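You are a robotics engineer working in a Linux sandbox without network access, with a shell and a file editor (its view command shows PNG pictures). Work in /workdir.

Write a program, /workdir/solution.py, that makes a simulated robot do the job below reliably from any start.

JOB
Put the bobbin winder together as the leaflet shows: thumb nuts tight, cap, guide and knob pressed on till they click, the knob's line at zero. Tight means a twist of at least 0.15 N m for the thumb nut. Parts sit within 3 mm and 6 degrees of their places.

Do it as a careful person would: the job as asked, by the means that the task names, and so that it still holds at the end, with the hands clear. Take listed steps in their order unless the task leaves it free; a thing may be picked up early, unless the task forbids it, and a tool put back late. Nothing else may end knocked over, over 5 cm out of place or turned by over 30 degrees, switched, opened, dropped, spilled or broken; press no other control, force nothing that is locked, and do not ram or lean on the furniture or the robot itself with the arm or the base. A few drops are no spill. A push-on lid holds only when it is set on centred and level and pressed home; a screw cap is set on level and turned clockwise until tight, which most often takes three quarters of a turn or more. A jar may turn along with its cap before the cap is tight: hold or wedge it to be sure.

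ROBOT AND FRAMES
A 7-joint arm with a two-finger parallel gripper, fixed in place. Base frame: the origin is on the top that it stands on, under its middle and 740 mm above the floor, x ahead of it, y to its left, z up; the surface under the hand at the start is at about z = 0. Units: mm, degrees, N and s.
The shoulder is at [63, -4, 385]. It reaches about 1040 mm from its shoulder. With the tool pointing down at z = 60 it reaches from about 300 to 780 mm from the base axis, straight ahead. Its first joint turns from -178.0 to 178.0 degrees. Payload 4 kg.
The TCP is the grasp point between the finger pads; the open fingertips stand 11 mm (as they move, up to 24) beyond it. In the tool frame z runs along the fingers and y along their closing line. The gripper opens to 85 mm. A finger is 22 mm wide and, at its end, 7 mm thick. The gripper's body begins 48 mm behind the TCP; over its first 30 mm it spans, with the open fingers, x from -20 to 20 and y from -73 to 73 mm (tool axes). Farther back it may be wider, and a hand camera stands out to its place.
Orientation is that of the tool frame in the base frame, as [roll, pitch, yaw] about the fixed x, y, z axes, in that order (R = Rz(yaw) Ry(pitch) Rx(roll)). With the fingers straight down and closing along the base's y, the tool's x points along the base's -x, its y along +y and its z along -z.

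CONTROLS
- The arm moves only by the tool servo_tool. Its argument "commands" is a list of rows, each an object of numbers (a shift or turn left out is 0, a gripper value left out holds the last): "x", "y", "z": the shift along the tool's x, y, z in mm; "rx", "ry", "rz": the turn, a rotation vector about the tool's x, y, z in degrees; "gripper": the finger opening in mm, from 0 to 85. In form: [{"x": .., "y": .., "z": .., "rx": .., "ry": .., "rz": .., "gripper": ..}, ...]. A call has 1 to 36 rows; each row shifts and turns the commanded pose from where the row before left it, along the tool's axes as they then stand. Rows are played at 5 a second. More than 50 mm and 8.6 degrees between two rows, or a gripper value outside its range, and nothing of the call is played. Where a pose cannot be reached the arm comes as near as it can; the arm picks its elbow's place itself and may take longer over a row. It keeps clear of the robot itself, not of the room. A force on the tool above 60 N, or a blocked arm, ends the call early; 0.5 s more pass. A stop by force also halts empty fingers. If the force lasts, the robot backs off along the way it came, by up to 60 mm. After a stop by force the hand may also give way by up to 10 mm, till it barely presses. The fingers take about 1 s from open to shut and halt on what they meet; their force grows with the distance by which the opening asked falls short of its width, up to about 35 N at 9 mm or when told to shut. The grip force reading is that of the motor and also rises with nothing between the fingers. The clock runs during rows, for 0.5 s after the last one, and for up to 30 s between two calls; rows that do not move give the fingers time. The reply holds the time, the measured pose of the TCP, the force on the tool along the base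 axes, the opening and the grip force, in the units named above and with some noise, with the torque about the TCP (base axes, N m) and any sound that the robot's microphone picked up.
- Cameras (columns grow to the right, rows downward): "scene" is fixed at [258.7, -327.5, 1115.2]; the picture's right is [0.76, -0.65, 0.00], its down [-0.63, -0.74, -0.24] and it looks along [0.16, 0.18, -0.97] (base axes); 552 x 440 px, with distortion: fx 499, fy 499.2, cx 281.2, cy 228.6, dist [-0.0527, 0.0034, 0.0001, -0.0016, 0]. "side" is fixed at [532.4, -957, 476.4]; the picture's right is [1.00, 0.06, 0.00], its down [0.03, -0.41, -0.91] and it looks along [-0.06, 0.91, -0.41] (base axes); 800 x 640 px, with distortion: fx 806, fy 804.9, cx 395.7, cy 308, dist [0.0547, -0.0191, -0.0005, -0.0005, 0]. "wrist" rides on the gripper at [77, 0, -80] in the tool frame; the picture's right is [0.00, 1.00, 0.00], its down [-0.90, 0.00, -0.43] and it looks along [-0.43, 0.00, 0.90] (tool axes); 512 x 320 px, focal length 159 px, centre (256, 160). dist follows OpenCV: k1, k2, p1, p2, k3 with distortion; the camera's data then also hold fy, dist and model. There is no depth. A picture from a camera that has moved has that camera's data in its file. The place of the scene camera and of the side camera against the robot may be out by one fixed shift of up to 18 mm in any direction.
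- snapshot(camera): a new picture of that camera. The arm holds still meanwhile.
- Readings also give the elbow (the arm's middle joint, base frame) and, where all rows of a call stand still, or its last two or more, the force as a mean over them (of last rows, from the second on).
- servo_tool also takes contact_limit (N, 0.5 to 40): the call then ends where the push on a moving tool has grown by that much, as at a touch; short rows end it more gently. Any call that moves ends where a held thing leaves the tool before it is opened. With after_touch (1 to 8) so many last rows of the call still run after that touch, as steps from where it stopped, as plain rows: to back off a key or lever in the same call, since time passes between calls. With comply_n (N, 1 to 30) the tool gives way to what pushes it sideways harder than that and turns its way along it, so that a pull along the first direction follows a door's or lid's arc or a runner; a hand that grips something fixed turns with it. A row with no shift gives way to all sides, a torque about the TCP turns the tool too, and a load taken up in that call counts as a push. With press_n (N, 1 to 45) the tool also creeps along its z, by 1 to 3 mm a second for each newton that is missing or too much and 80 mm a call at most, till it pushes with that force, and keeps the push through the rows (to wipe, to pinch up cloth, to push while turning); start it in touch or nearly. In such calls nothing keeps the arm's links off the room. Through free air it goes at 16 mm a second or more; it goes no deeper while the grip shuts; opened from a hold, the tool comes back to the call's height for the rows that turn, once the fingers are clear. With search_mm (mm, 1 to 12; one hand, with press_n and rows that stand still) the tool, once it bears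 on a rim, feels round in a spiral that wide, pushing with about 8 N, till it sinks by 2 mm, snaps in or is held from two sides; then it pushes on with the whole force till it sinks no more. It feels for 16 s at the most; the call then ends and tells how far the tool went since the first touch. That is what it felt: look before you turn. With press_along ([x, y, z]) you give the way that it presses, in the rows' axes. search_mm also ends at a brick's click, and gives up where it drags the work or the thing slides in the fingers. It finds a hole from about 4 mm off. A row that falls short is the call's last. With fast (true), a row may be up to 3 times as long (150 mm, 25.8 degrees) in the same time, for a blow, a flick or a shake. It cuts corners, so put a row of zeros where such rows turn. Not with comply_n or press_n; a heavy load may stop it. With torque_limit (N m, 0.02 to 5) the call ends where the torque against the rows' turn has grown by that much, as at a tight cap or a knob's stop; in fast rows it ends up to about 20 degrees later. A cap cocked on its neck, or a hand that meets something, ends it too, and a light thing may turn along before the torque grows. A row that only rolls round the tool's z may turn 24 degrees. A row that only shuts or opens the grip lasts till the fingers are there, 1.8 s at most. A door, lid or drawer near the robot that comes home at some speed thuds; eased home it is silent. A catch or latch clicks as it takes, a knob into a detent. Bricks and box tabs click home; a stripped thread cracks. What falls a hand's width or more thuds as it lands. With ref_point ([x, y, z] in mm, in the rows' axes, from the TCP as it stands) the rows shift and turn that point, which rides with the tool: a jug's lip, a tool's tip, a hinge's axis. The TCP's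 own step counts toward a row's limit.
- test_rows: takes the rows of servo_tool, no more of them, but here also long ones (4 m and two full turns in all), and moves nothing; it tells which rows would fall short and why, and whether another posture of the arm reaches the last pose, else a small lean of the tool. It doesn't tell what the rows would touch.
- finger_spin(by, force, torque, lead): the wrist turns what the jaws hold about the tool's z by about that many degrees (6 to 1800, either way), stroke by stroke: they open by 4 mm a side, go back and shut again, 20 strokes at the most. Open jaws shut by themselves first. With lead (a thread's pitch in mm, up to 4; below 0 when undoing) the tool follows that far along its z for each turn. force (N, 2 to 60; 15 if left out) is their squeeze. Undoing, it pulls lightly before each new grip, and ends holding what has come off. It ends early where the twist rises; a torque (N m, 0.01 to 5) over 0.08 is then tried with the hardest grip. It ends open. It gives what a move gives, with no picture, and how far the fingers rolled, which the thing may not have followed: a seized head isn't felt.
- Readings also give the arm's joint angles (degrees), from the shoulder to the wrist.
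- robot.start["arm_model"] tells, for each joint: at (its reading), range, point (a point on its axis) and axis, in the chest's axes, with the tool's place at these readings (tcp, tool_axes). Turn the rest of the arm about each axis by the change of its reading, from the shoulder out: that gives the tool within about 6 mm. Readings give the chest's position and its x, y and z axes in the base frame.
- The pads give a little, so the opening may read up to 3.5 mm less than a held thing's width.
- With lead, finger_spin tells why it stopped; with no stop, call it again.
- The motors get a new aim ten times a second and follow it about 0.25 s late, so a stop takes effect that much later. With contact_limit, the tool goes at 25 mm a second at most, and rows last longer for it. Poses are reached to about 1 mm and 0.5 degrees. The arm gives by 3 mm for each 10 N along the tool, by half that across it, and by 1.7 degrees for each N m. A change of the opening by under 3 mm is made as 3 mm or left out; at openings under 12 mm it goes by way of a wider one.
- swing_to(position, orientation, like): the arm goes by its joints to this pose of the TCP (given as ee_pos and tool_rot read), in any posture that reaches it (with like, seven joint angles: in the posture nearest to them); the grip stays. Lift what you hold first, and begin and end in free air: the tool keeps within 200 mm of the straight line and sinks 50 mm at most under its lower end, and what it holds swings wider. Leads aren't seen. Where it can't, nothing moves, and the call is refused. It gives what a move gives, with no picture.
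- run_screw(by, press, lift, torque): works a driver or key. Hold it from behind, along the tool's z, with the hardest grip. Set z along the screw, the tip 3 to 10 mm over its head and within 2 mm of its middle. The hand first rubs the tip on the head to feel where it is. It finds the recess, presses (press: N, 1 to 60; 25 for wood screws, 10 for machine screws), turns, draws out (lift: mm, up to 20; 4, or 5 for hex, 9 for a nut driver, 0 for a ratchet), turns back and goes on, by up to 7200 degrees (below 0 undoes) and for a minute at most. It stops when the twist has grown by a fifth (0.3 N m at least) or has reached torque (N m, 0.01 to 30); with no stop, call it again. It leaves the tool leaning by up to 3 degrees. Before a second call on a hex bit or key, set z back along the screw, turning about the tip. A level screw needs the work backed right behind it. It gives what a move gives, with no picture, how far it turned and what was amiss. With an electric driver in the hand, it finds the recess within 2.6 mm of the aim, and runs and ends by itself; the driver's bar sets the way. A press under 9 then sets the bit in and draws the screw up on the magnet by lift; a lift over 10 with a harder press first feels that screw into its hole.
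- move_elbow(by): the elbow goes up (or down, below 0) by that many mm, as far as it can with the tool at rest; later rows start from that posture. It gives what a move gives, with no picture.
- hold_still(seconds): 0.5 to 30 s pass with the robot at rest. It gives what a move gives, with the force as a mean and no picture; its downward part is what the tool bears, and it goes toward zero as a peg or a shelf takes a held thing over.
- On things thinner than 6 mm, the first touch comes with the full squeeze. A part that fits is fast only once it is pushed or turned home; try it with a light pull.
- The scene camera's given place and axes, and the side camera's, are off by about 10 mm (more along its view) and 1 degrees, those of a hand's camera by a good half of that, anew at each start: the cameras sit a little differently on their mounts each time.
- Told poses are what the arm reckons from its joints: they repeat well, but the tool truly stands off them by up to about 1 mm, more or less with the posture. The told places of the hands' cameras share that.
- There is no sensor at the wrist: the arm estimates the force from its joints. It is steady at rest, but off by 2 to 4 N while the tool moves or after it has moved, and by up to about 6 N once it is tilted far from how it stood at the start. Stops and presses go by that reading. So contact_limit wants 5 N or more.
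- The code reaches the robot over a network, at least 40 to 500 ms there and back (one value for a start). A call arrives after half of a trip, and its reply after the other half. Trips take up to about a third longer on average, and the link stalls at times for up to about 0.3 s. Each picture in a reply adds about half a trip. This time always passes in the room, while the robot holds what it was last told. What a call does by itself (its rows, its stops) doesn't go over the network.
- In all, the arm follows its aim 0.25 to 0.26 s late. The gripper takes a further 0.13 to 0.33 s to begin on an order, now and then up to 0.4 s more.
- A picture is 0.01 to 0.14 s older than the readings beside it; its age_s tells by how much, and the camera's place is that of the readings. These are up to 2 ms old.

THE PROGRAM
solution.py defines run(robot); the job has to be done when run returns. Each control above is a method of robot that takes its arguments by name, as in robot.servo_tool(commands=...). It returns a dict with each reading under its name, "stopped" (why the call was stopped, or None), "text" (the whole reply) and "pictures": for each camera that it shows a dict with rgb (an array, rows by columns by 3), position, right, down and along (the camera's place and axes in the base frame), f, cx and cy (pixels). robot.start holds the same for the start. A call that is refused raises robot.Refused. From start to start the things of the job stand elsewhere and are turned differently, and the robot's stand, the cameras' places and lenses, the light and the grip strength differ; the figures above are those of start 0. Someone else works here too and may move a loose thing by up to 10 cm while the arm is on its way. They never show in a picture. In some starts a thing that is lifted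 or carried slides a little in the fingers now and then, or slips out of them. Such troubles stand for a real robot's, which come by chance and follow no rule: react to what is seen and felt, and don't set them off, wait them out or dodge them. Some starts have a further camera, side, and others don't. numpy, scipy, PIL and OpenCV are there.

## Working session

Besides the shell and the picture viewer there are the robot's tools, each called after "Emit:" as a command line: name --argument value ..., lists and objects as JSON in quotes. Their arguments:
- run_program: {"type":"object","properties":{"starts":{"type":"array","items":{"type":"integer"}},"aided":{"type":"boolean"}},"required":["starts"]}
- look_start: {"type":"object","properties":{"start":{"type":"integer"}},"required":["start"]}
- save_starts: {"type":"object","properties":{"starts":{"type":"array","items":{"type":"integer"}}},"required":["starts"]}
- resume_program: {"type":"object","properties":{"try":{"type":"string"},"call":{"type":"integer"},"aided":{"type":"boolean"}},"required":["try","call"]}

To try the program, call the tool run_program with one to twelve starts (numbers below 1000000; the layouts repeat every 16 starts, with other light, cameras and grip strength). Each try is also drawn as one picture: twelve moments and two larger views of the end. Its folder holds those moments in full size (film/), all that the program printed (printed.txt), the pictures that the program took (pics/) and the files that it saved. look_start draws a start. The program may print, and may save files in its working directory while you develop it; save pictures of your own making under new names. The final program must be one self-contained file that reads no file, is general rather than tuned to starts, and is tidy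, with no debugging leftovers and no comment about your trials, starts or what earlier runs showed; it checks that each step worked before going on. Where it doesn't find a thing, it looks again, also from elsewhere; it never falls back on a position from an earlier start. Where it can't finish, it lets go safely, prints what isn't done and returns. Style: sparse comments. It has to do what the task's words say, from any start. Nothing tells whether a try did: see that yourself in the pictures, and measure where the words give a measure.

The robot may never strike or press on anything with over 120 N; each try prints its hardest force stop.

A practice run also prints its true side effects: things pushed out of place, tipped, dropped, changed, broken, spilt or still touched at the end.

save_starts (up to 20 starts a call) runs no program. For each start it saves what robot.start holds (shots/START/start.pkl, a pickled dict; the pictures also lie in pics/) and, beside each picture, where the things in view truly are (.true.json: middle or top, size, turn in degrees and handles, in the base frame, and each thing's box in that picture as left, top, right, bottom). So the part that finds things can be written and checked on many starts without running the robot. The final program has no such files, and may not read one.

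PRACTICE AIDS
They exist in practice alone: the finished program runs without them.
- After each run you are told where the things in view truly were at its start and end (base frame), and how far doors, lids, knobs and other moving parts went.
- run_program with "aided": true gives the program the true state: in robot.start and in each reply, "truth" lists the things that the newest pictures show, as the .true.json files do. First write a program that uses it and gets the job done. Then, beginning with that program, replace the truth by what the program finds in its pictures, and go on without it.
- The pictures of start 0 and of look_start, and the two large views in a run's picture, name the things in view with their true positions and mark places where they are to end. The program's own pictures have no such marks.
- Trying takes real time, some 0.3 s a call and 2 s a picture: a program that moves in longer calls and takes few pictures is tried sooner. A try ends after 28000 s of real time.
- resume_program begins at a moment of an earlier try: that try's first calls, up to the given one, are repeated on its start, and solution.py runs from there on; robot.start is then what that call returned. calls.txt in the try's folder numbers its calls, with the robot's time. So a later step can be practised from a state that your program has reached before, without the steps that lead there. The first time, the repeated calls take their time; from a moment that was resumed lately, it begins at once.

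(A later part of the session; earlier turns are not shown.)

```bash
cd /workdir; cat src/a_base.py src/b_shapes.py src/c_models.py
```

```text
"""Assembles the bobbin winder in the order of its leaflet.

Parts are found by fitting their outlines to the hand camera's pictures. Lengths are in mm, angles
in degrees, and poses are 4 x 4 matrices in the base frame unless their name says otherwise.
"""
import collections
import copy
import itertools
import re

import cv2
import numpy as np
from scipy.optimize import least_squares, linear_sum_assignment
from scipy.spatial import cKDTree
from scipy.spatial.transform import Rotation
from scipy.stats import siegelslopes

UP = np.array([0.0, 0.0, 1.0])
inv = np.linalg.inv
norm = np.linalg.norm
CHANCE = np.random.default_rng(0)


class Trouble(Exception):
    """A step did not work out."""


class NoWay(Trouble):
    """The arm has no free way to a pose."""


class Lost(Trouble):
    """The part has left the fingers."""


def turn(vector):
    return Rotation.from_rotvec(np.radians(vector)).as_matrix()


def turn_of(matrix):
    return Rotation.from_matrix(matrix[:3, :3]).as_rotvec(degrees=True)


def frame(position=(0, 0, 0), rotation=None, yaw=0.0):
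    pose = np.eye(4)
    pose[:3, :3] = turn([0, 0, yaw]) if rotation is None else rotation
    pose[:3, 3] = position
    return pose


def shifted(pose, by):
    return frame(pose[:3, 3] + by, pose[:3, :3])


def nudged(pose, step):
    return frame(pose[:3, 3] + step[:3], turn(step[3:]) @ pose[:3, :3])


def apply(pose, points):
    return np.asarray(points, float) @ pose[:3, :3].T + pose[:3, 3]


def heading(vector):
    return np.degrees(np.arctan2(vector[1], vector[0]))


def wrap(angle):
    return (angle + 180) % 360 - 180


def lean_of(pose):
    return np.degrees(np.arccos(np.clip(pose[2, 2], -1, 1)))


def apart(a, b, point=(0, 0, 0)):
    """How far one of their points lies apart in two poses, and how far they are turned apart."""
    return norm(apply(a, point) - apply(b, point)), norm(turn_of(inv(a) @ b))


def pointing_down(yaw, tilt=0.0):
    """Tool axes with the camera toward yaw, leaning about the closing line; tilt > 0 lifts it."""
    return turn([0, 0, yaw]) @ np.diag([1.0, -1.0, -1.0]) @ turn([0, tilt, 0])
# ---------------------------------------------------------------- shapes

class Piece:
    """A convex solid between two level rings. edges: 'all', 'outline', 'top outline' or 'none'."""

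    def __init__(self, low, high, smooth, edges):
        self.low, self.high, self.smooth, self.edges = low, high, smooth, edges
        sides = np.cross(np.roll(low + high, -1, 0) - low - high, high - low)
        self.normals = np.vstack([sides / norm(sides, axis=1)[:, None], -UP, UP])
        self.offsets = (self.normals * np.vstack([low, low[0], high[0]])).sum(1)
        self.middle = (low + high).mean(0) / 2
        self.radius = norm(np.vstack([low, high]) - self.middle, axis=1).max()
        self.above = self.below = None

    def segments(self, eye):
        """The edges that show from eye, as starts, ends and whether they lie on the outline."""
        front = self.normals @ eye > self.offsets
        side, before = front[:-2], np.roll(front[:-2], 1)
        top = (self.above.normals @ eye > self.above.offsets)[:-2] if self.above else front[-1]
        sharp = self.edges == 'all'
        groups = [(self.high, np.roll(self.high, -1, 0), side, top, sharp and not self.above),
                  (self.low, self.high, side, before, sharp and not self.smooth),
                  (self.low, np.roll(self.low, -1, 0), side, front[-2], sharp)]
        count = {'none': 0, 'top outline': 1}.get(self.edges, 2 if self.below else 3)
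        for start, end, a, b, creases in groups[:count]:
            keep = (a | b) if creases else (a ^ b)
            yield start[keep], end[keep], (a ^ b)[keep]


def circle(radius, z, at=(0, 0), sides=32):
    angles = np.arange(sides) * 2 * np.pi / sides
    return np.c_[at[0] + radius * np.cos(angles), at[1] + radius * np.sin(angles), np.full(sides, z)]


def rectangle(x0, x1, y0, y1, z):
    return np.array([[x0, y0, z], [x1, y0, z], [x1, y1, z], [x0, y1, z]], float)


def lathe(*profile, at=(0, 0), edges='outline'):
    """A turned solid from (radius, height) pairs, bottom first."""
    pieces = [Piece(circle(r0, z0, at), circle(r1, z1, at), True, edges)
              for (r0, z0), (r1, z1) in zip(profile, profile[1:]) if z1 > z0]
    for lower, upper in zip(pieces, pieces[1:]):
        if np.allclose(lower.high, upper.low):
            lower.above, upper.below = upper, lower
    return pieces


def box(x0, x1, y0, y1, z0, z1, edges='all'):
    return [Piece(rectangle(x0, x1, y0, y1, z0), rectangle(x0, x1, y0, y1, z1), False, edges)]


def along(starts, ends, spacing):
    """Evenly spread points on segments, with the segment that each lies on."""
    lengths = norm(ends - starts, axis=1)
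    total = np.cumsum(lengths)
    marks = np.arange(spacing / 2, total[-1], spacing) if len(total) else np.zeros(0)
    index = np.searchsorted(total, marks)
    share = 1 - (total[index] - marks) / lengths[index]
    return starts[index] + share[:, None] * (ends - starts)[index], index


class Shape:
    """Convex pieces, and closed lines such as the rims of holes on their faces."""

    def __init__(self, pieces, marks=(), spacing=4.0):
        self.pieces, self.marks, self.spacing = pieces, list(marks), spacing
        self.corners = np.vstack([ring for p in pieces for ring in (p.low, p.high)])
        self.middle = (self.corners.min(0) + self.corners.max(0)) / 2
        self.radius = norm(self.corners - self.middle, axis=1).max()
        self.bounds = np.array([[*piece.middle, piece.radius] for piece in pieces])
        self._skin = None

    def contour(self, eye, spacing):
        groups = [g for piece in self.pieces for g in piece.segments(eye)]
        groups += [(m, np.roll(m, -1, 0), np.zeros(len(m), bool)) for m in self.marks]
        starts, ends, outline = (np.concatenate(column) for column in zip(*groups))
        points, index = along(starts, ends, spacing)
        tangents = (ends - starts)[index]
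        return points, tangents / norm(tangents, axis=1)[:, None], outline[index]

    def hides(self, eye, points, shrink):
        """Which points the shape hides from eye."""
        hidden = np.zeros(len(points), bool)
        rays = points - eye
        lengths = norm(rays, axis=1)[:, None]
        middles, radii = self.bounds[:, :3] - eye, self.bounds[:, 3] - min(shrink, 0)
        ahead = np.clip(rays @ middles.T / lengths, 0, lengths)
        close = (middles ** 2).sum(1) - 2 * ahead * (rays @ middles.T) / lengths + ahead ** 2 < radii ** 2
        for number in np.nonzero(close.any(0))[0]:
            piece, near = self.pieces[number], np.nonzero(close[:, number] & ~hidden)[0]
            rate = rays[near] @ piece.normals.T
            cut = (piece.offsets - shrink - piece.normals @ eye) / np.where(rate == 0, 1e-9, rate)
            enter = np.where(rate < 0, cut, 0).max(1)
            hidden[near] = enter < np.minimum(np.where(rate >= 0, cut, 1).min(1), 1)
        return hidden

    def skin(self):
        """Points spread over the surface, for checks of clearance."""
        if self._skin is None:
            points = []
            for p in self.pieces:
                centre = p.high.mean(0)
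                rings = [p.low + (p.high - p.low) * s for s in self._steps(norm(p.high[0] - p.low[0]))]
                rings += [p.high + (centre - p.high) * s for s in self._steps(norm(p.high[0] - centre))[1:-1]]
                points += [along(r, np.roll(r, -1, 0), self.spacing)[0] for r in rings]
                points += [] if p.smooth else [p.low, p.high]
            self._skin = np.vstack(points)
        return self._skin

    def _steps(self, length):
        return np.linspace(0, 1, int(length / self.spacing) + 2)


def fingertip(gap):
    """How far the fingertips stand beyond the TCP at this opening."""
    return np.sqrt(57.1 ** 2 - (gap / 2 - 4.9) ** 2) - 32.2


def hand_boxes(gap):
    """Fingers first, then linkage, body and cameras, as x0, x1, y0, y1, z0, z1 in the tool frame."""
    tip, y, wide = fingertip(gap), gap / 2, 58 + 0.18 * gap
    side = [(-11, 11, y, y + 7, tip - 38, tip), (-9, 9, y + 6, y + 14, tip - 44, tip - 6),
            (-14, 14, y + 1, y + 27, tip - 58, tip - 39),
            (-19, 19, min(y - 2, 10), max(y + 29, wide - 9), -66, tip - 52)]
    boxes = [b for x0, x1, y0, y1, z0, z1 in side
             for b in ((x0, x1, y0, y1, z0, z1), (x0, x1, -y1, -y0, z0, z1))]
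    return np.array(boxes + [(-20, 20, -22, 22, -70, -48), (-21, 21, -wide, wide, -98, -62),
                             (-38, 38, -40, 40, -200, -88), (-57, -36, -22, 22, -124, -77),
                             (36, 99, -14, 14, -122, -79), (30, 85, -48, 48, -168, -130)], float)
# ---------------------------------------------------------------- the winder and its surroundings

DECK, BLOCK, RACK_TOP = 54.0, 63.2, 12.5
STUD, SPINDLE, PIVOT = (7.9, -36.0), (93.9, -38.0), (100.0, 36.0)
GUIDE_PIN, KNOB_PIN, CONE_PIN, SOCKET = (37.9, 32.0), (-72.1, -38.0), (-92.1, 32.0), (-27.1, 32.0)


def pin(at, radius, foot, top):
    return lathe((radius, foot), (radius, top - 0.6 * radius), (0.55 * radius, top), at=at)


def square(half, z, at=(0, 0)):
    return rectangle(at[0] - half, at[0] + half, at[1] - half, at[1] + half, z)


def post(half, z0, z1, at=(0, 0), edges='all'):
    return [Piece(square(half, z0, at), square(half, z1, at), False, edges)]


def ring(radius, height, bore, edges='all'):
    return Shape(lathe((radius, 0), (radius, height), edges=edges), [circle(bore, height)])


def turned(*profile, bore, under=()):
    return Shape(lathe(*profile), [circle(bore, profile[-1][1])] + [circle(radius, 0) for radius in under])


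HOUSING = Shape(
    box(-129.5, 129.5, -69.5, 69.5, 0, 51.8, 'top outline') + box(-127, 127, -67, 67, 50, 53.8, 'none')
    + post(11.85, DECK, 77.1, SOCKET) + box(90.4, 109.6, 4.5, 47.5, DECK, BLOCK)
    + pin(CONE_PIN, 3.85, DECK, 116.1) + pin(STUD, 2.7, DECK, 104) + pin(SPINDLE, 2.7, DECK, 84.3)
    + pin(PIVOT, 2.7, BLOCK, 86.1) + pin((100, 12), 1.4, BLOCK, 69.6)
    + [piece for at in (GUIDE_PIN, KNOB_PIN)
       for piece in pin(at, 2.7, DECK, 65.6) + lathe((6.3, DECK), (6.3, 55.1), at=at)],
    [square(6.2, 77.1, SOCKET)], spacing=5)

PEGS = {'disc': (170, 50), 'washer': (230, 110)}
RACK = Shape(box(-24.5, 254.5, -32, 32, 0, RACK_TOP) + post(13, RACK_TOP, 35.5)
             + [p for x in (50, 110, 170, 230) for p in lathe((5, RACK_TOP), (5, 23.5), at=(x, 0), edges='none')],
             [square(8.4, 35.5)], spacing=6)
FULL_RACK = Shape(RACK.pieces + [piece for name, radius in (('disc', 14.45), ('washer', 12.25)) for x in PEGS[name]
                                 for piece in lathe((radius, 24), (radius, 27), at=(x, 0))])

LEAFLET_SLOPE = 150 / 265
LEAFLET = Shape([Piece(rectangle(-210.5, 210.5, 3, 5, 4), rectangle(-210.5, 210.5, 150, 152, 265), False, 'outline'),
                 Piece(rectangle(-211, 211, 4, 192, 0), rectangle(-211, 211, 151, 154, 264), False, 'none')],
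                spacing=12)
STAND = Shape(box(-90, 122, -130, 216, 67, 101) + lathe((111, 0), (111, 67))
              + lathe((55, 102), (55, 440), at=(60, 0)) + lathe((45, 102), (45, 800), at=(-50, 175)), spacing=8)


class Kind:
    """A sort of part, standing on z = 0 of its frame.

    period: the turn about z that leaves it the same, 0 if any does. square: it has flat sides to be
    taken by. tips: how far above its foot the fingertips go. flips: it is the same upside down.
    blind: its hole is open at the foot only. lined: a line on its top shows its turn.
    """

    def __init__(self, name, colour, shape, width, period=0, square=False, tips=1.5, flips=False, soft=False):
        self.name, self.colour, self.shape, self.width = name, colour, shape, width
        self.period, self.square, self.tips, self.flips, self.soft = period, square, tips, flips, soft
        self.height = shape.corners[:, 2].max()
        self.blind, self.lined = name in ('cap', 'guide', 'knob'), name == 'knob'
        core = max(shape.pieces, key=lambda piece: np.ptp(np.vstack([piece.low, piece.high]), axis=0).prod())
        self.centre = core.middle
        self.core = np.vstack([core.middle + (np.vstack([core.low, core.high]) - core.middle) * s for s in (0.5, 0.75)])
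        self.core_range = self.core.min(0), self.core.max(0)
        self.body = np.vstack([core.low, core.high]) if name == 'bar' else shape.corners
        self.usual = 'lying' if name in ('guide', 'mast') else 'upright'
        self.stances = {'upright': np.eye(3)}
        if not flips:
            self.stances['inverted'] = turn([180, 0, 0])
        if self.height > 0.15 * width:
            self.stances['lying'] = min((turn([angle, 0, 0]) for angle in np.arange(80, 100.1, 0.5)),
                                        key=lambda rotation: self.resting(rotation)[2, 3] + (rotation @ self.centre)[2])

    def resting(self, rotation, at=(0, 0, 0)):
        """The pose, so turned, with its centre over a point and its lowest corner level with it."""
        offset = np.r_[(rotation @ self.centre)[:2], (self.shape.corners @ rotation[2]).min()]
        return frame(np.asarray(at) - offset, rotation)

    def flipped(self, pose):
        return pose @ frame(self.height * UP, turn([180, 0, 0]))


SQUEEZED_PAD = Shape([Piece(circle(26, 0) * [1, 0.88, 1], circle(26, 9) * [1, 0.88, 1], True, 'all')],
                     [circle(4.7, 9) * [1, 0.88, 1]])
PLAIN = ('black', 'grey', 'white')
NOSE = np.array([[37.2, -7.3, 0], [51.5, -2.8, 0], [51.5, 2.8, 0], [37.2, 7.3, 0]])
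WIRE = [piece for s in (1, -1) for piece in box(*sorted((11 * s, 59 * s)), -1.5, 1.5, 21.5, 24.5, 'outline')
        + lathe((7.5, 21.5), (7.5, 24.5), at=(66 * s, 0))]
KINDS = {kind.name: kind for kind in (
    Kind('base', 'green', ring(16.3, 9.9, 3.6), 33, flips=True),
    Kind('washer', 'red', ring(12.25, 2.7, 3.8, 'outline'), 24.5, tips=-4.5, flips=True),
    Kind('disc', 'grey', ring(14.45, 2.9, 3.9, 'outline'), 30, tips=-4.5, flips=True),
    Kind('spring', 'black', turned((10, 0), (10, 2), (9, 2), (9, 13.8), (10, 13.8), (10, 15.8), bore=3.7), 20,
         flips=True),
    Kind('nut', 'yellow', turned((7.1, 0), (7.1, 4.5), (11, 4.5), (12.2, 5.6), (12.2, 12.7), (11, 13.8),
                                 bore=3, under=(3.9, 6.8)), 24.5, tips=3),
    Kind('collar', 'black', ring(14.2, 9.4, 3.5), 29, flips=True),
    Kind('bobbin', 'grey', turned((12.7, 0), (12.7, 0.8), (5, 0.8), (5, 10.1), (12.7, 10.1), (12.7, 10.9), bore=3.1),
         25, tips=0.5, flips=True),
    Kind('cap', 'blue', turned((7.85, 0), (7.85, 12.4), (5.55, 16.1), bore=5.5, under=(3.9, 7.5)), 16),
    Kind('lever', 'red', Shape(box(-10.8, 37.2, -7.85, 7.85, 0, 9.8)
                               + [Piece(NOSE + 2.3 * UP, NOSE + 7.7 * UP, False, 'all')],
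                               [circle(3.3, 9.8), circle(2.3, 9.8, (24, 0))]), 16, 360, True, flips=True),
    Kind('guide', 'white', Shape(lathe((7.3, 0), (7.3, 14.6), (5.1, 18.4), (7.3, 22.1), (7.3, 25.4), (5, 27.2)),
                                 [circle(2.7, 0)]), 15, tips=2),
    Kind('knob', 'black', Shape(lathe((14.25, 0), (14.25, 16), (13.3, 17.6)),
                                [rectangle(0.5, 13, -1.3, 1.3, 17.9), circle(3.9, 0), circle(13.9, 0)]), 28.5, 360),
    Kind('pad', 'grey', ring(26.7, 8.5, 4.6), 53.5, tips=2.5, flips=True, soft=True),
    Kind('holder', 'yellow', turned((13.25, 0), (10.8, 41.5), bore=4.2, under=(4.8,)), 24, tips=18),
    Kind('cone', 'purple', turned((26.3, 0), (26.3, 7.5), (23.9, 7.5), (19.7, 81.7), (14.3, 88.6), (11.2, 88.6),
                                  (10.75, 100), bore=8), 43, tips=50),
    Kind('mast', 'grey', Shape(post(5.9, 0, 150)), 12, 90, True, tips=105, flips=True),
    Kind('bar', 'green', Shape(post(10.85, 0, 26.6) + WIRE, [square(7, 0)]), 22, 180, True, tips=7))}


class Step:
    """Where a part goes in the housing's frame.

    entry: the top of the pin or socket that takes it. key: the top of a second pin that sets its turn.
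    """

    def __init__(self, name, at, seat, entry, fit='loose', yaw=0.0, key=None):
        self.kind, self.entry, self.fit = KINDS[name], entry, fit
        self.seat, self.height = frame([*at, seat], yaw=yaw), seat
        self.threaded = entry - 4.5 if key is None else key - 3


STEPS = [Step('base', STUD, 54, 104), Step('washer', STUD, 64, 104), Step('disc', STUD, 67, 104),
         Step('disc', STUD, 70, 104), Step('washer', STUD, 73, 104), Step('spring', STUD, 76, 104),
         Step('nut', STUD, 92, 104, 'screw'),
         Step('collar', SPINDLE, 54, 84.3), Step('bobbin', SPINDLE, 64, 84.3), Step('cap', SPINDLE, 75, 84.3, 'click'),
         Step('lever', PIVOT, 63.8, 86.1, yaw=-90, key=69.6), Step('nut', PIVOT, 73.8, 86.1, 'screw'),
         Step('guide', GUIDE_PIN, 55, 65.6, 'click'), Step('knob', KNOB_PIN, 55, 65.6, 'click', yaw=180),
         Step('pad', CONE_PIN, 54, 116.1), Step('holder', CONE_PIN, 63, 116.1), Step('cone', CONE_PIN, 63, 116.1),
         Step('mast', SOCKET, 54, 77.1), Step('bar', SOCKET, 186, 204)]
```

```bash
cd /workdir; cat src/d_vision.py; cat src/e_finding.py | head -150
```

```text
# ---------------------------------------------------------------- pictures

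def camera_pose(picture):
    axes = np.stack([picture['right'], picture['down'], picture['along']], 1)
    return frame(picture['position'], Rotation.from_matrix(axes).as_matrix())


def sample(image, pixels, border=cv2.BORDER_REPLICATE):
    flat = pixels.reshape(-1, 2).astype(np.float32)
    width = 1024
    grid = np.resize(flat, (len(flat) // width + 1, width, 2))
    values = cv2.remap(image, grid, None, cv2.INTER_LINEAR, borderMode=border)
    return values.reshape(-1, *image.shape[2:])[:len(flat)].reshape(pixels.shape[:-1] + image.shape[2:])


def tint_of(rgb):
    """Red and blue against green, which light and shade leave nearly alone."""
    logs = np.log(cv2.GaussianBlur(np.asarray(rgb)[..., :3].astype(np.float32), (0, 0), 0.8) + 8)
    return np.stack([logs[..., 0] - logs[..., 1], logs[..., 2] - logs[..., 1]], -1)


class View:
    """A picture from the hand's camera; tints are taken against that of the bench."""

    def __init__(self, picture, camera, mount, tool, gap, wood):
        self.told = tool @ camera
        self.pose = self.told @ mount
        self.tool, self.gap = tool, gap
        self.focal, self.centre = picture['f'], np.array([picture['cx'], picture['cy']]) - 0.5
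        self.rgb = np.asarray(picture['rgb'])[..., :3].astype(np.float32)
        self.size = np.array(self.rgb.shape[1::-1])
        self.smooth = cv2.GaussianBlur(self.rgb, (0, 0), 0.5)
        self.tint, self.light = tint_of(self.rgb) - np.float32(wood), self.smooth.mean(-1)
        deeper, across = self.tint @ np.float32([0.45, -0.89]), self.tint @ np.float32([0.89, 0.45])
        self.wood = np.hypot(np.where(deeper > 0, deeper / 0.19, deeper / 0.11), across / 0.095) < 1
        self.colours = {}
        self.hand = Shape([piece for bounds in hand_boxes(gap)[:10] for piece in box(*bounds)])
        self.covered = cv2.dilate(self.mask([(self.hand, tool)]), np.ones((5, 5))) > 0

    def mask(self, things):
        image = np.zeros(self.light.shape, np.uint8)
        for shape, pose in things:
            for piece in shape.pieces:
                corners = self.project(apply(pose, np.vstack([piece.low, piece.high])))
                cv2.fillConvexPoly(image, cv2.convexHull((corners * 8).round().astype(np.int32)), 1, shift=3)
        return image

    def coloured(self, name):
        if not self.colours:
            red, blue, wood = self.tint[..., 0], self.tint[..., 1], self.wood.astype(np.float32)
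            usual = np.median(self.light[self.wood]) if self.wood.any() else self.light.mean()
            near, weight = (cv2.blur(image, (41, 41)) for image in (self.light * wood, wood))
            light = self.light * (weight + 0.01) / (near + 0.01 * usual)
            plain = (blue > 0.13) & (blue < 0.45) & (red > -0.3) & (red < 0.1)
            self.colours = {'red': (red > 0.27) & (blue > -0.12), 'green': (red < -0.27) & (blue < 0.33),
                            'blue': (blue > 0.45) & (red < -0.12), 'purple': (blue > 0.42) & (red > -0.08),
                            'yellow': (blue < -0.27) | ((light > 1.3) & (blue < 0.1) & ~self.wood),
                            'black': plain & (light < 0.62), 'grey': plain & (light > 0.45),
                            'white': plain & (light > 0.85), 'plain': plain, 'glare': self.light > 232}
        return self.colours[name]

    def share(self, mask, points):
        return sample(mask.astype(np.float32), self.project(points)).mean()

    def moved(self, tool):
        """The same camera with the hand elsewhere, to tell what it would show."""
        view = copy.copy(self)
        view.pose, view.tool = tool @ inv(self.tool) @ self.pose, tool
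        return view

    def cutout(self):
        """The same view with no edges but those of the bare bench."""
        view = copy.copy(self)
        view.smooth = cv2.GaussianBlur(self.wood.astype(np.float32), (0, 0), 1)[..., None] * np.float32([60, 60])
        return view

    @property
    def eye(self):
        return self.pose[:3, 3]

    def project(self, points):
        local = (points - self.eye) @ self.pose[:3, :3]
        return local[..., :2] / np.maximum(local[..., 2:], 1.0) * self.focal + self.centre

    def on_level(self, pixels, z):
        """Where the rays through these pixels meet the level z."""
        flat = (np.asarray(pixels, float) - self.centre) / self.focal
        rays = np.concatenate([flat, np.ones_like(flat[..., :1])], -1) @ self.pose[:3, :3].T
        return self.eye + rays * (z - self.eye[2]) / np.minimum(rays[..., 2:], -1e-3)

    def grain(self, point):
        """The size of a pixel at this point."""
        return max((point - self.eye) @ self.pose[:3, 2], 1.0) / self.focal

    def shows(self, points, others=(), border=3, shrink=-1.5):
        pixels = self.project(points)
        seen = ((pixels > border) & (pixels < self.size - 1 - border)).all(-1)
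        columns, rows = pixels[seen].round().astype(int).T
        hand = [(self.hand, self.tool)] if self.covered[rows, columns].any() else []
        for shape, pose in [*hand, *others]:
            back, index = inv(pose), np.nonzero(seen)[0]
            if len(index):
                seen[index] = ~shape.hides(apply(back, self.eye), apply(back, points[index]), shrink)
        return seen


class Outline:
    """The visible edges of a shape in one view."""

    def __init__(self, view, shape, pose, others=(), step=1.5):
        self.view = view
        eye = apply(inv(pose), view.eye)
        points, tangents, outer = shape.contour(eye, step * view.grain(apply(pose, shape.middle)))
        clear = ~shape.hides(eye, points, 0.12)
        points, tangents, outer = points[clear], tangents[clear], outer[clear]
        seen = view.shows(apply(pose, points), others)
        self.share = seen.mean() if len(seen) else 0.0
        self.points, self.outer = points[seen], outer[seen]
        run = self.pixels(pose, tangents[seen] * 0.1) - self.pixels(pose)
        self.normals = run[:, ::-1] * [1, -1] / np.maximum(norm(run, axis=1), 1e-9)[:, None]

    def pixels(self, pose, offset=0.0):
        return self.view.project(apply(pose, self.points + offset))

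    def gradient(self, pixels, normals, half):
        """The slope of the picture across these points, and its brightness there."""
        a, b = (sample(self.view.smooth, pixels + s * normals) for s in (half, -half))
        return norm(a - b, axis=-1) / (2 * half), norm(a + b, axis=-1) / 2 + 40

    def strength(self, poses, half):
        """For each pose, how well edges in the picture back each point up, summed."""
        points = np.einsum('kij,nj->kni', poses[:, :3, :3], self.points) + poses[:, None, :3, 3]
        value = np.divide(*self.gradient(self.view.project(points), self.normals, half))
        return (value / (value + 0.054 / half)).sum(1)

    def find(self, pose, reach):
        """The nearest strong edge across each point: its pixel and a weight, 0 where there is none."""
        offsets = np.arange(-reach - 0.5, reach + 0.51, 0.25)
        base = self.pixels(pose)
        normals = self.normals[:, None]
        value, brightness = self.gradient(base[:, None] + offsets[:, None] * normals, normals, 0.6)
        middle, contrast = value[:, 2:-2], (value / brightness)[:, 2:-2]
        peaks = (middle >= value[:, 1:-3]) & (middle >= value[:, 3:-1]) & (contrast > 0.025)
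        liked = peaks * contrast * np.exp(-(offsets[2:-2] / reach) ** 2)
        rows, best = np.arange(len(base)), liked.argmax(1) + 2
        left, top, right = (value[rows, best + k] for k in (-2, 0, 2))
        fine = np.clip(0.25 * (right - left) / np.maximum(2 * top - left - right, 1e-6), -0.3, 0.3)
        found = (peaks * contrast)[rows, best - 2]
        return base + (offsets[best] + fine)[:, None] * self.normals, found / (found + 0.06)

    def misses(self, pose, targets):
        return ((self.pixels(pose) - targets) * self.normals).sum(1)


def agreement(weights, misses):
    """The share of the edges that were found where they should be."""
    return np.mean(np.minimum(weights / 0.5, 1) * np.exp(-(misses / 0.7) ** 2)) if len(weights) else 0.0


def outer_agreement(view, shape, pose):
    line = Outline(view, shape, pose)
    if not line.outer.any():
        return 0.0
    targets, weights = line.find(pose, 1)
    return agreement(weights[line.outer], line.misses(pose, targets)[line.outer])


def outlines(views, shape, pose, others=(), step=1.5):
    found = [Outline(view, shape, pose, others, step) for view in views]
    return [outline for outline in found if len(outline.points) >= 4]


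def best_shift(views, shape, pose, shifts, others=(), step=2.5, half=0.9):
    """The shift that lays the shape's edges best on those of the pictures, and its score."""
    lines = outlines(views, shape, pose, others, step)
    if not lines:
        return pose, 0.0
    poses = np.repeat(pose[None], len(shifts), 0)
    poses[:, :3, 3] += shifts
    score = sum(line.strength(poses, half) for line in lines) / sum(len(line.points) for line in lines)
    return poses[score.argmax()], score.max()


def level_grid(reach, step):
    ticks = np.arange(-(reach // step), reach // step + 1) * step
    return np.array([(x, y, 0) for x in ticks for y in ticks if np.hypot(x, y) <= reach + 1e-6])


def refine(views, shape, pose, slack, others=(), reaches=(2.5, 1.5, 1, 1), axes=np.eye(3), step=1.5,
           pivot=(0, 0, 0)):
    """Fits the pose to the pictures' edges; slack is the leeway of its six freedoms along axes.

    Returns the pose and its agreement with the edges.
    """
    basis = np.kron(np.eye(2), axes) * np.asarray(slack, float)
    start, back = pose @ frame(pivot), inv(frame(pivot))
    state, quality, lines = np.zeros(6), 0.0, []
    for number, reach in enumerate(reaches):
        if number < 2:
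            lines = outlines(views, shape, pose, others, step)
        if not lines:
            break
        targets, weights = zip(*(line.find(pose, reach) for line in lines))
        weight = np.concatenate(weights)

        def misses(values):
            moved = nudged(start, basis @ values) @ back
            return np.concatenate([line.misses(moved, t) for line, t in zip(lines, targets)])

        miss = misses(state)
        slope = np.stack([(misses(state + d) - miss) / 0.01 if s else 0 * miss
                          for d, s in zip(np.eye(6) * 0.01, slack)], 1)
        change = np.zeros(6)
        for _ in range(4):
            w = 2 * weight / (1 + ((miss + slope @ change) / (0.35 * reach)) ** 2)
            change = -np.linalg.solve(slope.T @ (w[:, None] * slope) + np.eye(6), slope.T @ (w * miss) + state)
        state = state + change
        pose = nudged(start, basis @ state) @ back
        quality = agreement(weight, miss + slope @ change)
    return pose, quality


def track(views, shape, pose, others, least):
    """Fits a big thing that stands on the bench, seeking ever wider if it has moved; None if that fails."""
    middle = frame(shape.middle)
    grain = views[0].grain(apply(pose, shape.middle))
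    for reach, spacing, swing in ((0, 1, 0), (16, 2, 3), (120, 5, 30)):
        guesses = [best_shift(views, shape, pose @ middle @ frame(yaw=yaw) @ inv(middle), level_grid(reach, spacing),
                              others, 2 + spacing, max(0.6 * spacing / grain, 0.9))
                   for yaw in range(-swing, swing + 1, 3)]
        found = max(guesses, key=lambda guess: guess[1])[0]
        if reach:
            found = refine(views, shape, found, (4, 4, 0, 0, 0, 2), others, (4, 3, 2), step=3, pivot=shape.middle)[0]
        found, quality = refine(views, shape, found, (1.5, 1.5, 0.6, 0, 0, 0.5), others, step=2, pivot=shape.middle)
        print('   track', len(shape.pieces), reach, round(quality, 2), (found - pose)[:3, 3].round(1), turn_of(inv(pose) @ found)[2].round(2))  #DBG
        if quality > least:
            return found
    return None
# ---------------------------------------------------------------- finding things

def wood_tint(tint):
    """The commonest tint that could be the bench's."""
    edges = [np.arange(0.1, 0.42, 0.01), np.arange(-0.58, -0.22, 0.01)]
    counts = np.histogram2d(tint[..., 0].ravel(), tint[..., 1].ravel(), edges)[0]
    counts = cv2.GaussianBlur(counts, (0, 0), 1.5, borderType=cv2.BORDER_CONSTANT)
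    peaks = np.argwhere((counts == cv2.dilate(counts, np.ones((7, 7)))) & (counts > 0.25 * counts.max()))
    tints = peaks * 0.01 + [0.105, -0.575]
    return tints[np.argmin(tints[:, 1] - 0.5 * tints[:, 0])]


def wood_seen(view):
    """Points on the rim of the bench top as far as this view shows it."""
    mask = cv2.erode((view.wood & ~view.covered).astype(np.uint8), np.ones((3, 3)))
    rims = [c[:, 0] for c in cv2.findContours(mask, cv2.RETR_EXTERNAL, cv2.CHAIN_APPROX_NONE)[0]
            if cv2.contourArea(c) > 1500]
    points = view.on_level(np.vstack(rims + [np.zeros((0, 2))]), 0)
    return points[norm(points - view.eye, axis=1) < 3 * view.eye[2], :2]


def hull(points):
    return cv2.convexHull(np.asarray(points, np.float32))[:, 0].astype(float)


def sides_of(polygon):
    """Outward normals and offsets of a convex polygon."""
    run = np.roll(polygon, -1, 0) - polygon
    normals = run[:, ::-1] * [1, -1] / norm(run, axis=1)[:, None]
    return normals, (normals * polygon).sum(1)


def inside(polygon, points):
    """How deep the points lie inside a convex polygon."""
    normals, offsets = sides_of(polygon)
    return (offsets - points[..., :2] @ normals.T).min(-1)


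class Plan:
    """What the views say about a level grid over the bench."""

    def __init__(self, views, bench, cell):
        self.views, self.cell, self.corner = views, cell, bench.min(0) - 60
        xs, ys = (np.arange(a, b + 60, cell) for a, b in zip(self.corner, bench.max(0)))
        self.points = np.stack([*np.meshgrid(xs, ys), np.zeros((len(ys), len(xs)))], -1)

    def share(self, test, z):
        """In what share of the views each cell at this height passes the test."""
        hits = seen = 0
        for view in self.views:
            layers = (np.dstack([test(view), np.ones_like(view.wood)]) & ~view.covered[..., None]).astype(np.float32)
            values = sample(layers, view.project(self.points + z * UP), cv2.BORDER_CONSTANT)
            hits, seen = hits + values[..., 0], seen + values[..., 1]
        return hits / (seen + 0.05)

    def match(self, layers, span, yaws, count=1):
        """The best poses for a pattern; layers are maps with the zones of the pattern that they should fill."""
        ticks = np.arange(-(span // self.cell), span // self.cell + 1) * self.cell
        x, y = np.meshgrid(ticks, ticks)
        found = []
        for yaw in yaws:
            c, s = np.cos(np.radians(yaw)), np.sin(np.radians(yaw))
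            score = 1
            for values, zone in layers:
                kernel = zone(c * x + s * y, c * y - s * x).astype(np.float32)
                score = score * cv2.filter2D(values.astype(np.float32), -1, kernel / kernel.sum(),
                                             borderType=cv2.BORDER_CONSTANT)
            best = np.unravel_index(score.argmax(), score.shape)
            found.append((score[best], frame(self.points[best], yaw=yaw)))
        return sorted(found, key=lambda entry: -entry[0])[:count]


def is_pale(view):
    return (norm(view.tint - [-0.14, 0.22], axis=-1) < 0.17) & (view.light > 45) & ~view.wood


def find_housing(views, bench):
    plan = Plan(views, bench, 5)
    bare = np.minimum(plan.share(lambda view: view.wood, 30) * 2, 1)
    body = plan.share(lambda view: is_pale(view) | view.coloured('green'), 45)

    def beyond(x, y):
        return np.maximum(abs(x) - 130, abs(y) - 70)

    score, pose = plan.match([(body, lambda x, y: beyond(x, y) < 0),
                              (bare, lambda x, y: abs(beyond(x, y) - 15) < 12)], 190, range(0, 180, 3))[0]
    green = cv2.GaussianBlur(plan.share(lambda view: view.coloured('green'), 65), (0, 0), 3)

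    def greenness(option):
        spots = apply(option, [[*SOCKET, 0], [100, 26, 0]])[:, :2]
        return sample(green, (spots - plan.corner) / plan.cell).sum()

    return max((pose, pose @ frame(yaw=180)), key=greenness) if score > 0.3 else None


def find_leaflet(views, bench, housing):
    plan = Plan(views, bench, 8)
    bare = np.minimum(plan.share(lambda view: view.wood, 0) * 2, 1)
    bare[norm((plan.points - housing[:3, 3])[..., :2], axis=-1) < 110] = 1
    low, high = (plan.share(is_pale, z) for z in (30, 170))
    foot = (1 - bare) * (inside(bench, plan.points) > 60)
    score, pose = plan.match([(foot, lambda x, y: (abs(x) < 205) & (abs(y - 14) < 14)),
                              (bare, lambda x, y: ((abs(x) < 245) & (abs(y + 14) < 14))
                               | ((abs(abs(x) - 232) < 14) & (abs(y) < 30))),
                              (low, lambda x, y: (abs(x) < 205) & (abs(y - 30 * LEAFLET_SLOPE) < 8)),
                              (high, lambda x, y: (abs(x) < 205) & (abs(y - 170 * LEAFLET_SLOPE) < 8))],
                             260, range(0, 360, 3))[0]
    return refit_leaflet(views, pose) if score > 0.1 else None


def refit_leaflet(views, pose):
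    views = [view.cutout() for view in views]
    pose = best_shift(views, LEAFLET, pose, level_grid(30, 4), step=6, half=2)[0]
    return refine(views, LEAFLET, pose, (8, 8, 0, 0, 0, 3), reaches=(6, 4, 3, 2), step=5)[0]


def calibrate(views, housing, mount):
    """Where the camera truly sits on the hand, from views of the housing taken with different turns."""
    for reach in (24, 4):
        shifts = np.vstack([level_grid(reach, reach / 7) + z * UP for z in np.linspace(-0.6, 0.6, 5) * reach])
        sightings = []
        for view in views:
            half = max(reach / 6 / view.grain(housing[:3, 3]), 0.9)
            pose = best_shift([view], HOUSING, housing, shifts, half=half)[0]
            pose, quality = refine([view], HOUSING, pose, (5, 5, 8, 0.6, 0.6, 2), reaches=(4, 3, 2, 1.5, 1, 1))
            if quality > 0.4 and Outline(view, HOUSING, pose).share > 0.55:
                sightings.append((view.told, inv(view.pose) @ pose, view.grain(pose[:3, 3])))
        if len(sightings) < 3:
            return None

        def misses(values):
            camera, pose, deck = nudged(np.eye(4), values[:6]), nudged(housing, values[6:]), frame(DECK * UP)
            offs = [inv(pose @ deck) @ told @ camera @ seen @ deck for told, seen, _ in sightings]
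            return np.concatenate([np.r_[off[:3, 3] / [0.25, 0.25, 0.4], turn_of(off) / [0.15, 0.15, 0.1]] / grain
                                   for off, (_, _, grain) in zip(offs, sightings)]
                                  + [values[:6] / [10, 10, 10, 0.7, 0.7, 0.7], [pose[2, 3] / 0.4], pose[2, :2] / 0.002])

        values = least_squares(misses, np.r_[mount[:3, 3], turn_of(mount), np.zeros(6)], loss='soft_l1').x
        mount, housing = nudged(np.eye(4), values[:6]), nudged(housing, values[6:])
        for view in views:
            view.pose = view.told @ mount
    return mount, frame(housing[:3, 3], yaw=heading(housing[:, 0]))


def find_rack(views, bench, others):
    plan = Plan(views, bench, 4)

    def over(name):
        return lambda x, y: np.hypot(abs(x + 140 - np.mean(PEGS[name])) - 60, y) < 11
```

```bash
cd /workdir; cat src/e_finding.py | tail -n +151
```

```text
    board = plan.share(lambda view: view.tint[..., 0] > 0.06, 12)
    score, pose = plan.match([(plan.share(lambda view: view.coloured('red'), 26), over('washer')),
                              (plan.share(lambda view: view.coloured('grey'), 26), over('disc')),
                              (board, lambda x, y: (abs(x + 25) < 135) & (abs(abs(y) - 23) < 7))],
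                             165, range(0, 360, 3))[0]
    if score < 0.02:
        return None
    pose = pose @ frame([-140, 0, 0])
    return refine(views, FULL_RACK, pose, (4, 4, 0, 0, 0, 2), others, (2.5, 2, 1.5, 1), step=2.5)[0]


def grown(mask, pixels):
    return cv2.dilate(mask, cv2.getStructuringElement(cv2.MORPH_ELLIPSE, (2 * pixels + 1,) * 2)) > 0


def blobs(view, known, bench):
    """Colours, middles and sizes of the patches on the bench that no known thing explains."""
    free = ~grown(view.mask(known), 2) & ~view.covered
    for colour in ('purple', 'red', 'green', 'blue', 'yellow', 'plain'):
        mask = (view.coloured(colour) & free).astype(np.uint8)
        mask = cv2.morphologyEx(mask, cv2.MORPH_CLOSE, np.ones((2, 2)))
        mask = cv2.morphologyEx(mask, cv2.MORPH_OPEN, np.ones((3, 3)))
        free &= ~grown(mask, 2)
        _, _, stats, middles = cv2.connectedComponentsWithStats(mask)
        for (*corner, width, height, area), middle in zip(stats[1:], middles[1:]):
            point = view.on_level(middle, 8)
            area = area * view.grain(point) ** 2 * (view.pose[:3, 2] @ (point - view.eye)) / norm(point - view.eye)
            whole = min(corner) > 0 and (np.add(corner, [width, height]) < view.size).all()
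            if whole and inside(bench, point) > 8 and norm(point - view.eye) < 2.2 * view.eye[2] and 60 < area < 7000:
                yield colour, middle, area


def best_views(views, points, others, count=3):
    """The closest views that show most of the points."""
    chosen = []
    for view in sorted(views, key=lambda view: norm(points[0] - view.eye)):
        if len(chosen) == count or chosen and norm(points[0] - view.eye) > 1.5 * norm(points[0] - chosen[0].eye):
            break
        if view.shows(points, others, shrink=0).mean() > 0.7:
            chosen.append(view)
    return chosen


def colour_match(view, kind, pose):
    """From 0 to 1: whether the part's colour fills its outline and ends there."""
    family, core = view.coloured('plain' if kind.colour in PLAIN else kind.colour), apply(pose, kind.core)
    if core[:, 2].min() > DECK - 8:
        return min(1.0, 0.15 + view.share(family | view.coloured('glare'), core) / 0.6)
    body = view.mask([(kind.shape, pose)])
    rim = grown(body, 3) & ~grown(body, 1) & ~view.covered
    fill = view.share(view.coloured(kind.colour) | view.coloured('glare'), core)
    if kind.colour == 'black':
        # Sheen turns black to grey.
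        fill = max(fill, 0.35 * view.share(family, core))
    alike = abs(np.log((view.light + 10) / (np.median(sample(view.light, view.project(core))) + 10))) < 0.35
    spill = (family & alike)[rim].mean() if rim.any() else 1.0
    return min(1.0, 0.15 + fill / 0.6) * (1 - spill) ** 2


def hole_match(view, kind, pose):
    """For a part with a blind hole: 1 unless a dark middle shows at the wrong end, or none at the right one."""
    eye = apply(inv(pose), view.eye)
    end = np.clip(eye[2], 0, kind.height)
    if not kind.blind or abs(eye[2] - end) < 0.35 * norm(eye) or view.grain(pose[:3, 3]) > 1.5:
        return 1.0
    middle, rim = (sample(view.light, view.project(apply(pose, circle(radius, end))))
                   for radius in (1, 0.35 * kind.width))
    return 1.0 if (middle.min() < 0.55 * np.median(rim)) == (end == 0) else 0.6


def line_turn(view, top):
    """How the bright line on the knob's top is turned against that face's frame, and its contrast."""
    ahead, across = np.meshgrid(np.arange(2.5, 10.1, 0.5), np.arange(-5, 5.1, 0.25))

    def strip(yaw, side=0.0):
        """The brightness along a radius, and how each row stands out from those 2.5 mm to its sides."""
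        points = apply(top @ frame(yaw=yaw), np.dstack([ahead, across + side, 0 * ahead]))
        values = sample(view.light, view.project(points))
        ridge = np.percentile(values[10:-10] - np.maximum(values[:-20], values[20:]), 25, axis=1)
        return values, ridge / (values[10:-10].mean(1) + 10)

    yaw = max(range(0, 360, 3), key=lambda yaw: strip(yaw)[1].max())
    side = across[10 + strip(yaw)[1].argmax(), 0]
    for _ in range(4):
        values = strip(yaw, side)[0][11:-11]
        bright = np.maximum(values - 0.5 * values[5:-5].max(0) - 0.5 * np.percentile(values, 10), 0) + 1e-6
        slope, offset = siegelslopes((bright * across[11:-11]).sum(0) / bright.sum(0), ahead[0])
        yaw, side = yaw + np.degrees(np.arctan(slope)), side + offset
    return yaw, strip(yaw, side)[1][10]


def by_its_line(views, pose, others):
    """The knob's pose, turned to where its line points if the views show that."""
    top, total = pose @ frame(17.8 * UP), 0
    for view in views:
        eye = apply(inv(top), view.eye)
        if eye[2] > 0.33 * norm(eye):
            yaw, contrast = line_turn(view, top)
            line = apply(top @ frame(yaw=yaw), np.outer([2, 5, 8, 11], [1, 0, 0]))
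            if contrast > 0.15 and view.shows(line, others).all():
                total += np.exp(1j * np.radians(yaw)) * (eye[2] / norm(eye) / view.grain(top[:3, 3])) ** 2
    return pose @ frame(yaw=np.angle(total, deg=True))


def judge(views, kind, pose, others, slack=(2, 2, 0.5, 0, 0, 8)):
    """Fits a resting part to the views; returns a score from 0 to 1 and the pose."""
    round_and_upright = not kind.period and abs(pose[2, 2]) > 0.99
    slack = (*slack[:5], 0 if round_and_upright else slack[5])
    pose, quality = refine(views, kind.shape, pose, slack, others, (2, 1.5, 1, 1), pivot=kind.centre)
    if kind.lined and quality > 0.5:
        pose = by_its_line(views, pose, others)
    return quality * np.mean([colour_match(view, kind, pose) * hole_match(view, kind, pose) for view in views]), pose


def refit(views, kind, pose, others, reach, slack):
    """The better of two fits: from this pose, and from the likeliest one within reach of it."""
    starts = pose, best_shift(views, kind.shape, pose, level_grid(reach, 1), others)[0]
    return max((judge(views, kind, start, others, slack) for start in starts), key=lambda fit: fit[0])


def guesses_near(views, kind, stance, spot, reach, others=()):
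    """For each turn of a part that rests so near the spot, its likeliest pose and a rough score."""
    period = (180 if kind.flips and kind.period < 360 else 360) if stance == 'lying' else kind.period
    shifts = level_grid(reach, max(0.9 * views[0].grain(spot), 1.2))
    poses = [kind.resting(turn([0, 0, yaw]) @ kind.stances[stance], spot)
             for yaw in np.arange(0, max(period, 1), 8 if kind.shape.radius > 50 else 15)]
    return [best_shift(views, kind.shape, pose, shifts, others) for pose in poses]


def best_of(guesses, count, views, kind, others, *slack):
    likeliest = sorted(guesses, key=lambda guess: -guess[1])[:count]
    fits = [judge(views, kind, pose, others, *slack) for pose, _ in likeliest]
    return max(fits, key=lambda fit: fit[0], default=(0.0, None))


def identify(view, views, kinds, colour, pixel, area, others):
    """The kinds that a patch could be, each with its best score and pose."""
    views = best_views(views, view.on_level(pixel, 10) + np.vstack([level_grid(10, 10), 15 * UP]), others) or [view]
    options = {}
    for kind in kinds:
        if kind.colour != colour and not (colour == 'plain' and kind.colour in PLAIN):
            continue
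        for stance, rotation in kind.stances.items():
            spot = view.on_level(pixel, apply(kind.resting(rotation), kind.centre)[2]) * [1, 1, 0]
            if fits_patch(view, kind, kind.resting(rotation, spot), area):
                guesses = guesses_near(views[:2], kind, stance, spot, 7)
                score, pose = best_of(guesses, 3 if stance == kind.usual else 1, views, kind, others)
                score *= 1 if stance == kind.usual else 0.85
                if score > options.get(kind, (0.1,))[0]:
                    options[kind] = score, pose
    return options


def seek(views, kind, spot, reach, others):
    """The best score and pose for a part that rests in any stance near the spot, clear of other things."""
    fits = []
    for stance in kind.stances:
        guesses = sorted(guesses_near(views, kind, stance, spot, reach, others), key=lambda guess: -guess[1])
        free = (guess for guess in guesses if not any(overlap((kind.shape, guess[0]), other) for other in others))
        fits.append(best_of(itertools.islice(free, 3), 3, views, kind, others))
    return max(fits, key=lambda fit: fit[0])


def seek_leaning(views, kind, spot, reach, others):
    """The best score and pose for a part that rests against something."""
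    step, shifts = 7 if kind.shape.radius > 50 else 15, level_grid(reach, 2)
    poses = [kind.resting(turn([0, 0, yaw]) @ turn([lean, 0, 0]), spot)
             for lean in range(step, 90 if kind.flips else 180, step) for yaw in range(0, 360, step)]
    guesses = [best_shift(views, kind.shape, pose, shifts, others, 4, 1.3) for pose in poses]
    fit = best_of(guesses, 8, views, kind, others, (2, 2, 3, 6, 6, 6))
    print('   leaning', round(float(fit[0]), 2), int(lean_of(fit[1])))  #DBG
    return fit


def overlap(one, other):
    """Whether either of two placed shapes reaches into the other."""
    middles = [apply(pose, shape.middle) for shape, pose in (one, other)]
    if norm(middles[0] - middles[1]) > one[0].radius + other[0].radius:
        return False
    for (shape, pose), (guest, place) in ((one, other), (other, one)):
        points = apply(inv(pose) @ place, guest.skin())
        points = points[norm(points - shape.middle, axis=1) < shape.radius]
        if any((points @ piece.normals.T < piece.offsets - 1.2).all(1).any() for piece in shape.pieces):
            return True
    return False


def fits_patch(view, kind, pose, area):
    """Whether the part, so placed, is about the size and the shade of the patch."""
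    core = apply(pose, kind.core)
    ray = core.mean(0) - view.eye
    size = cv2.contourArea(cv2.convexHull(view.project(core).astype(np.float32))) / 0.75 ** 2
    size *= view.grain(core.mean(0)) ** 2 * (view.pose[:3, 2] @ ray) / norm(ray)
    return 0.25 < area / size < (9 if kind.name == 'bobbin' else 3)
```

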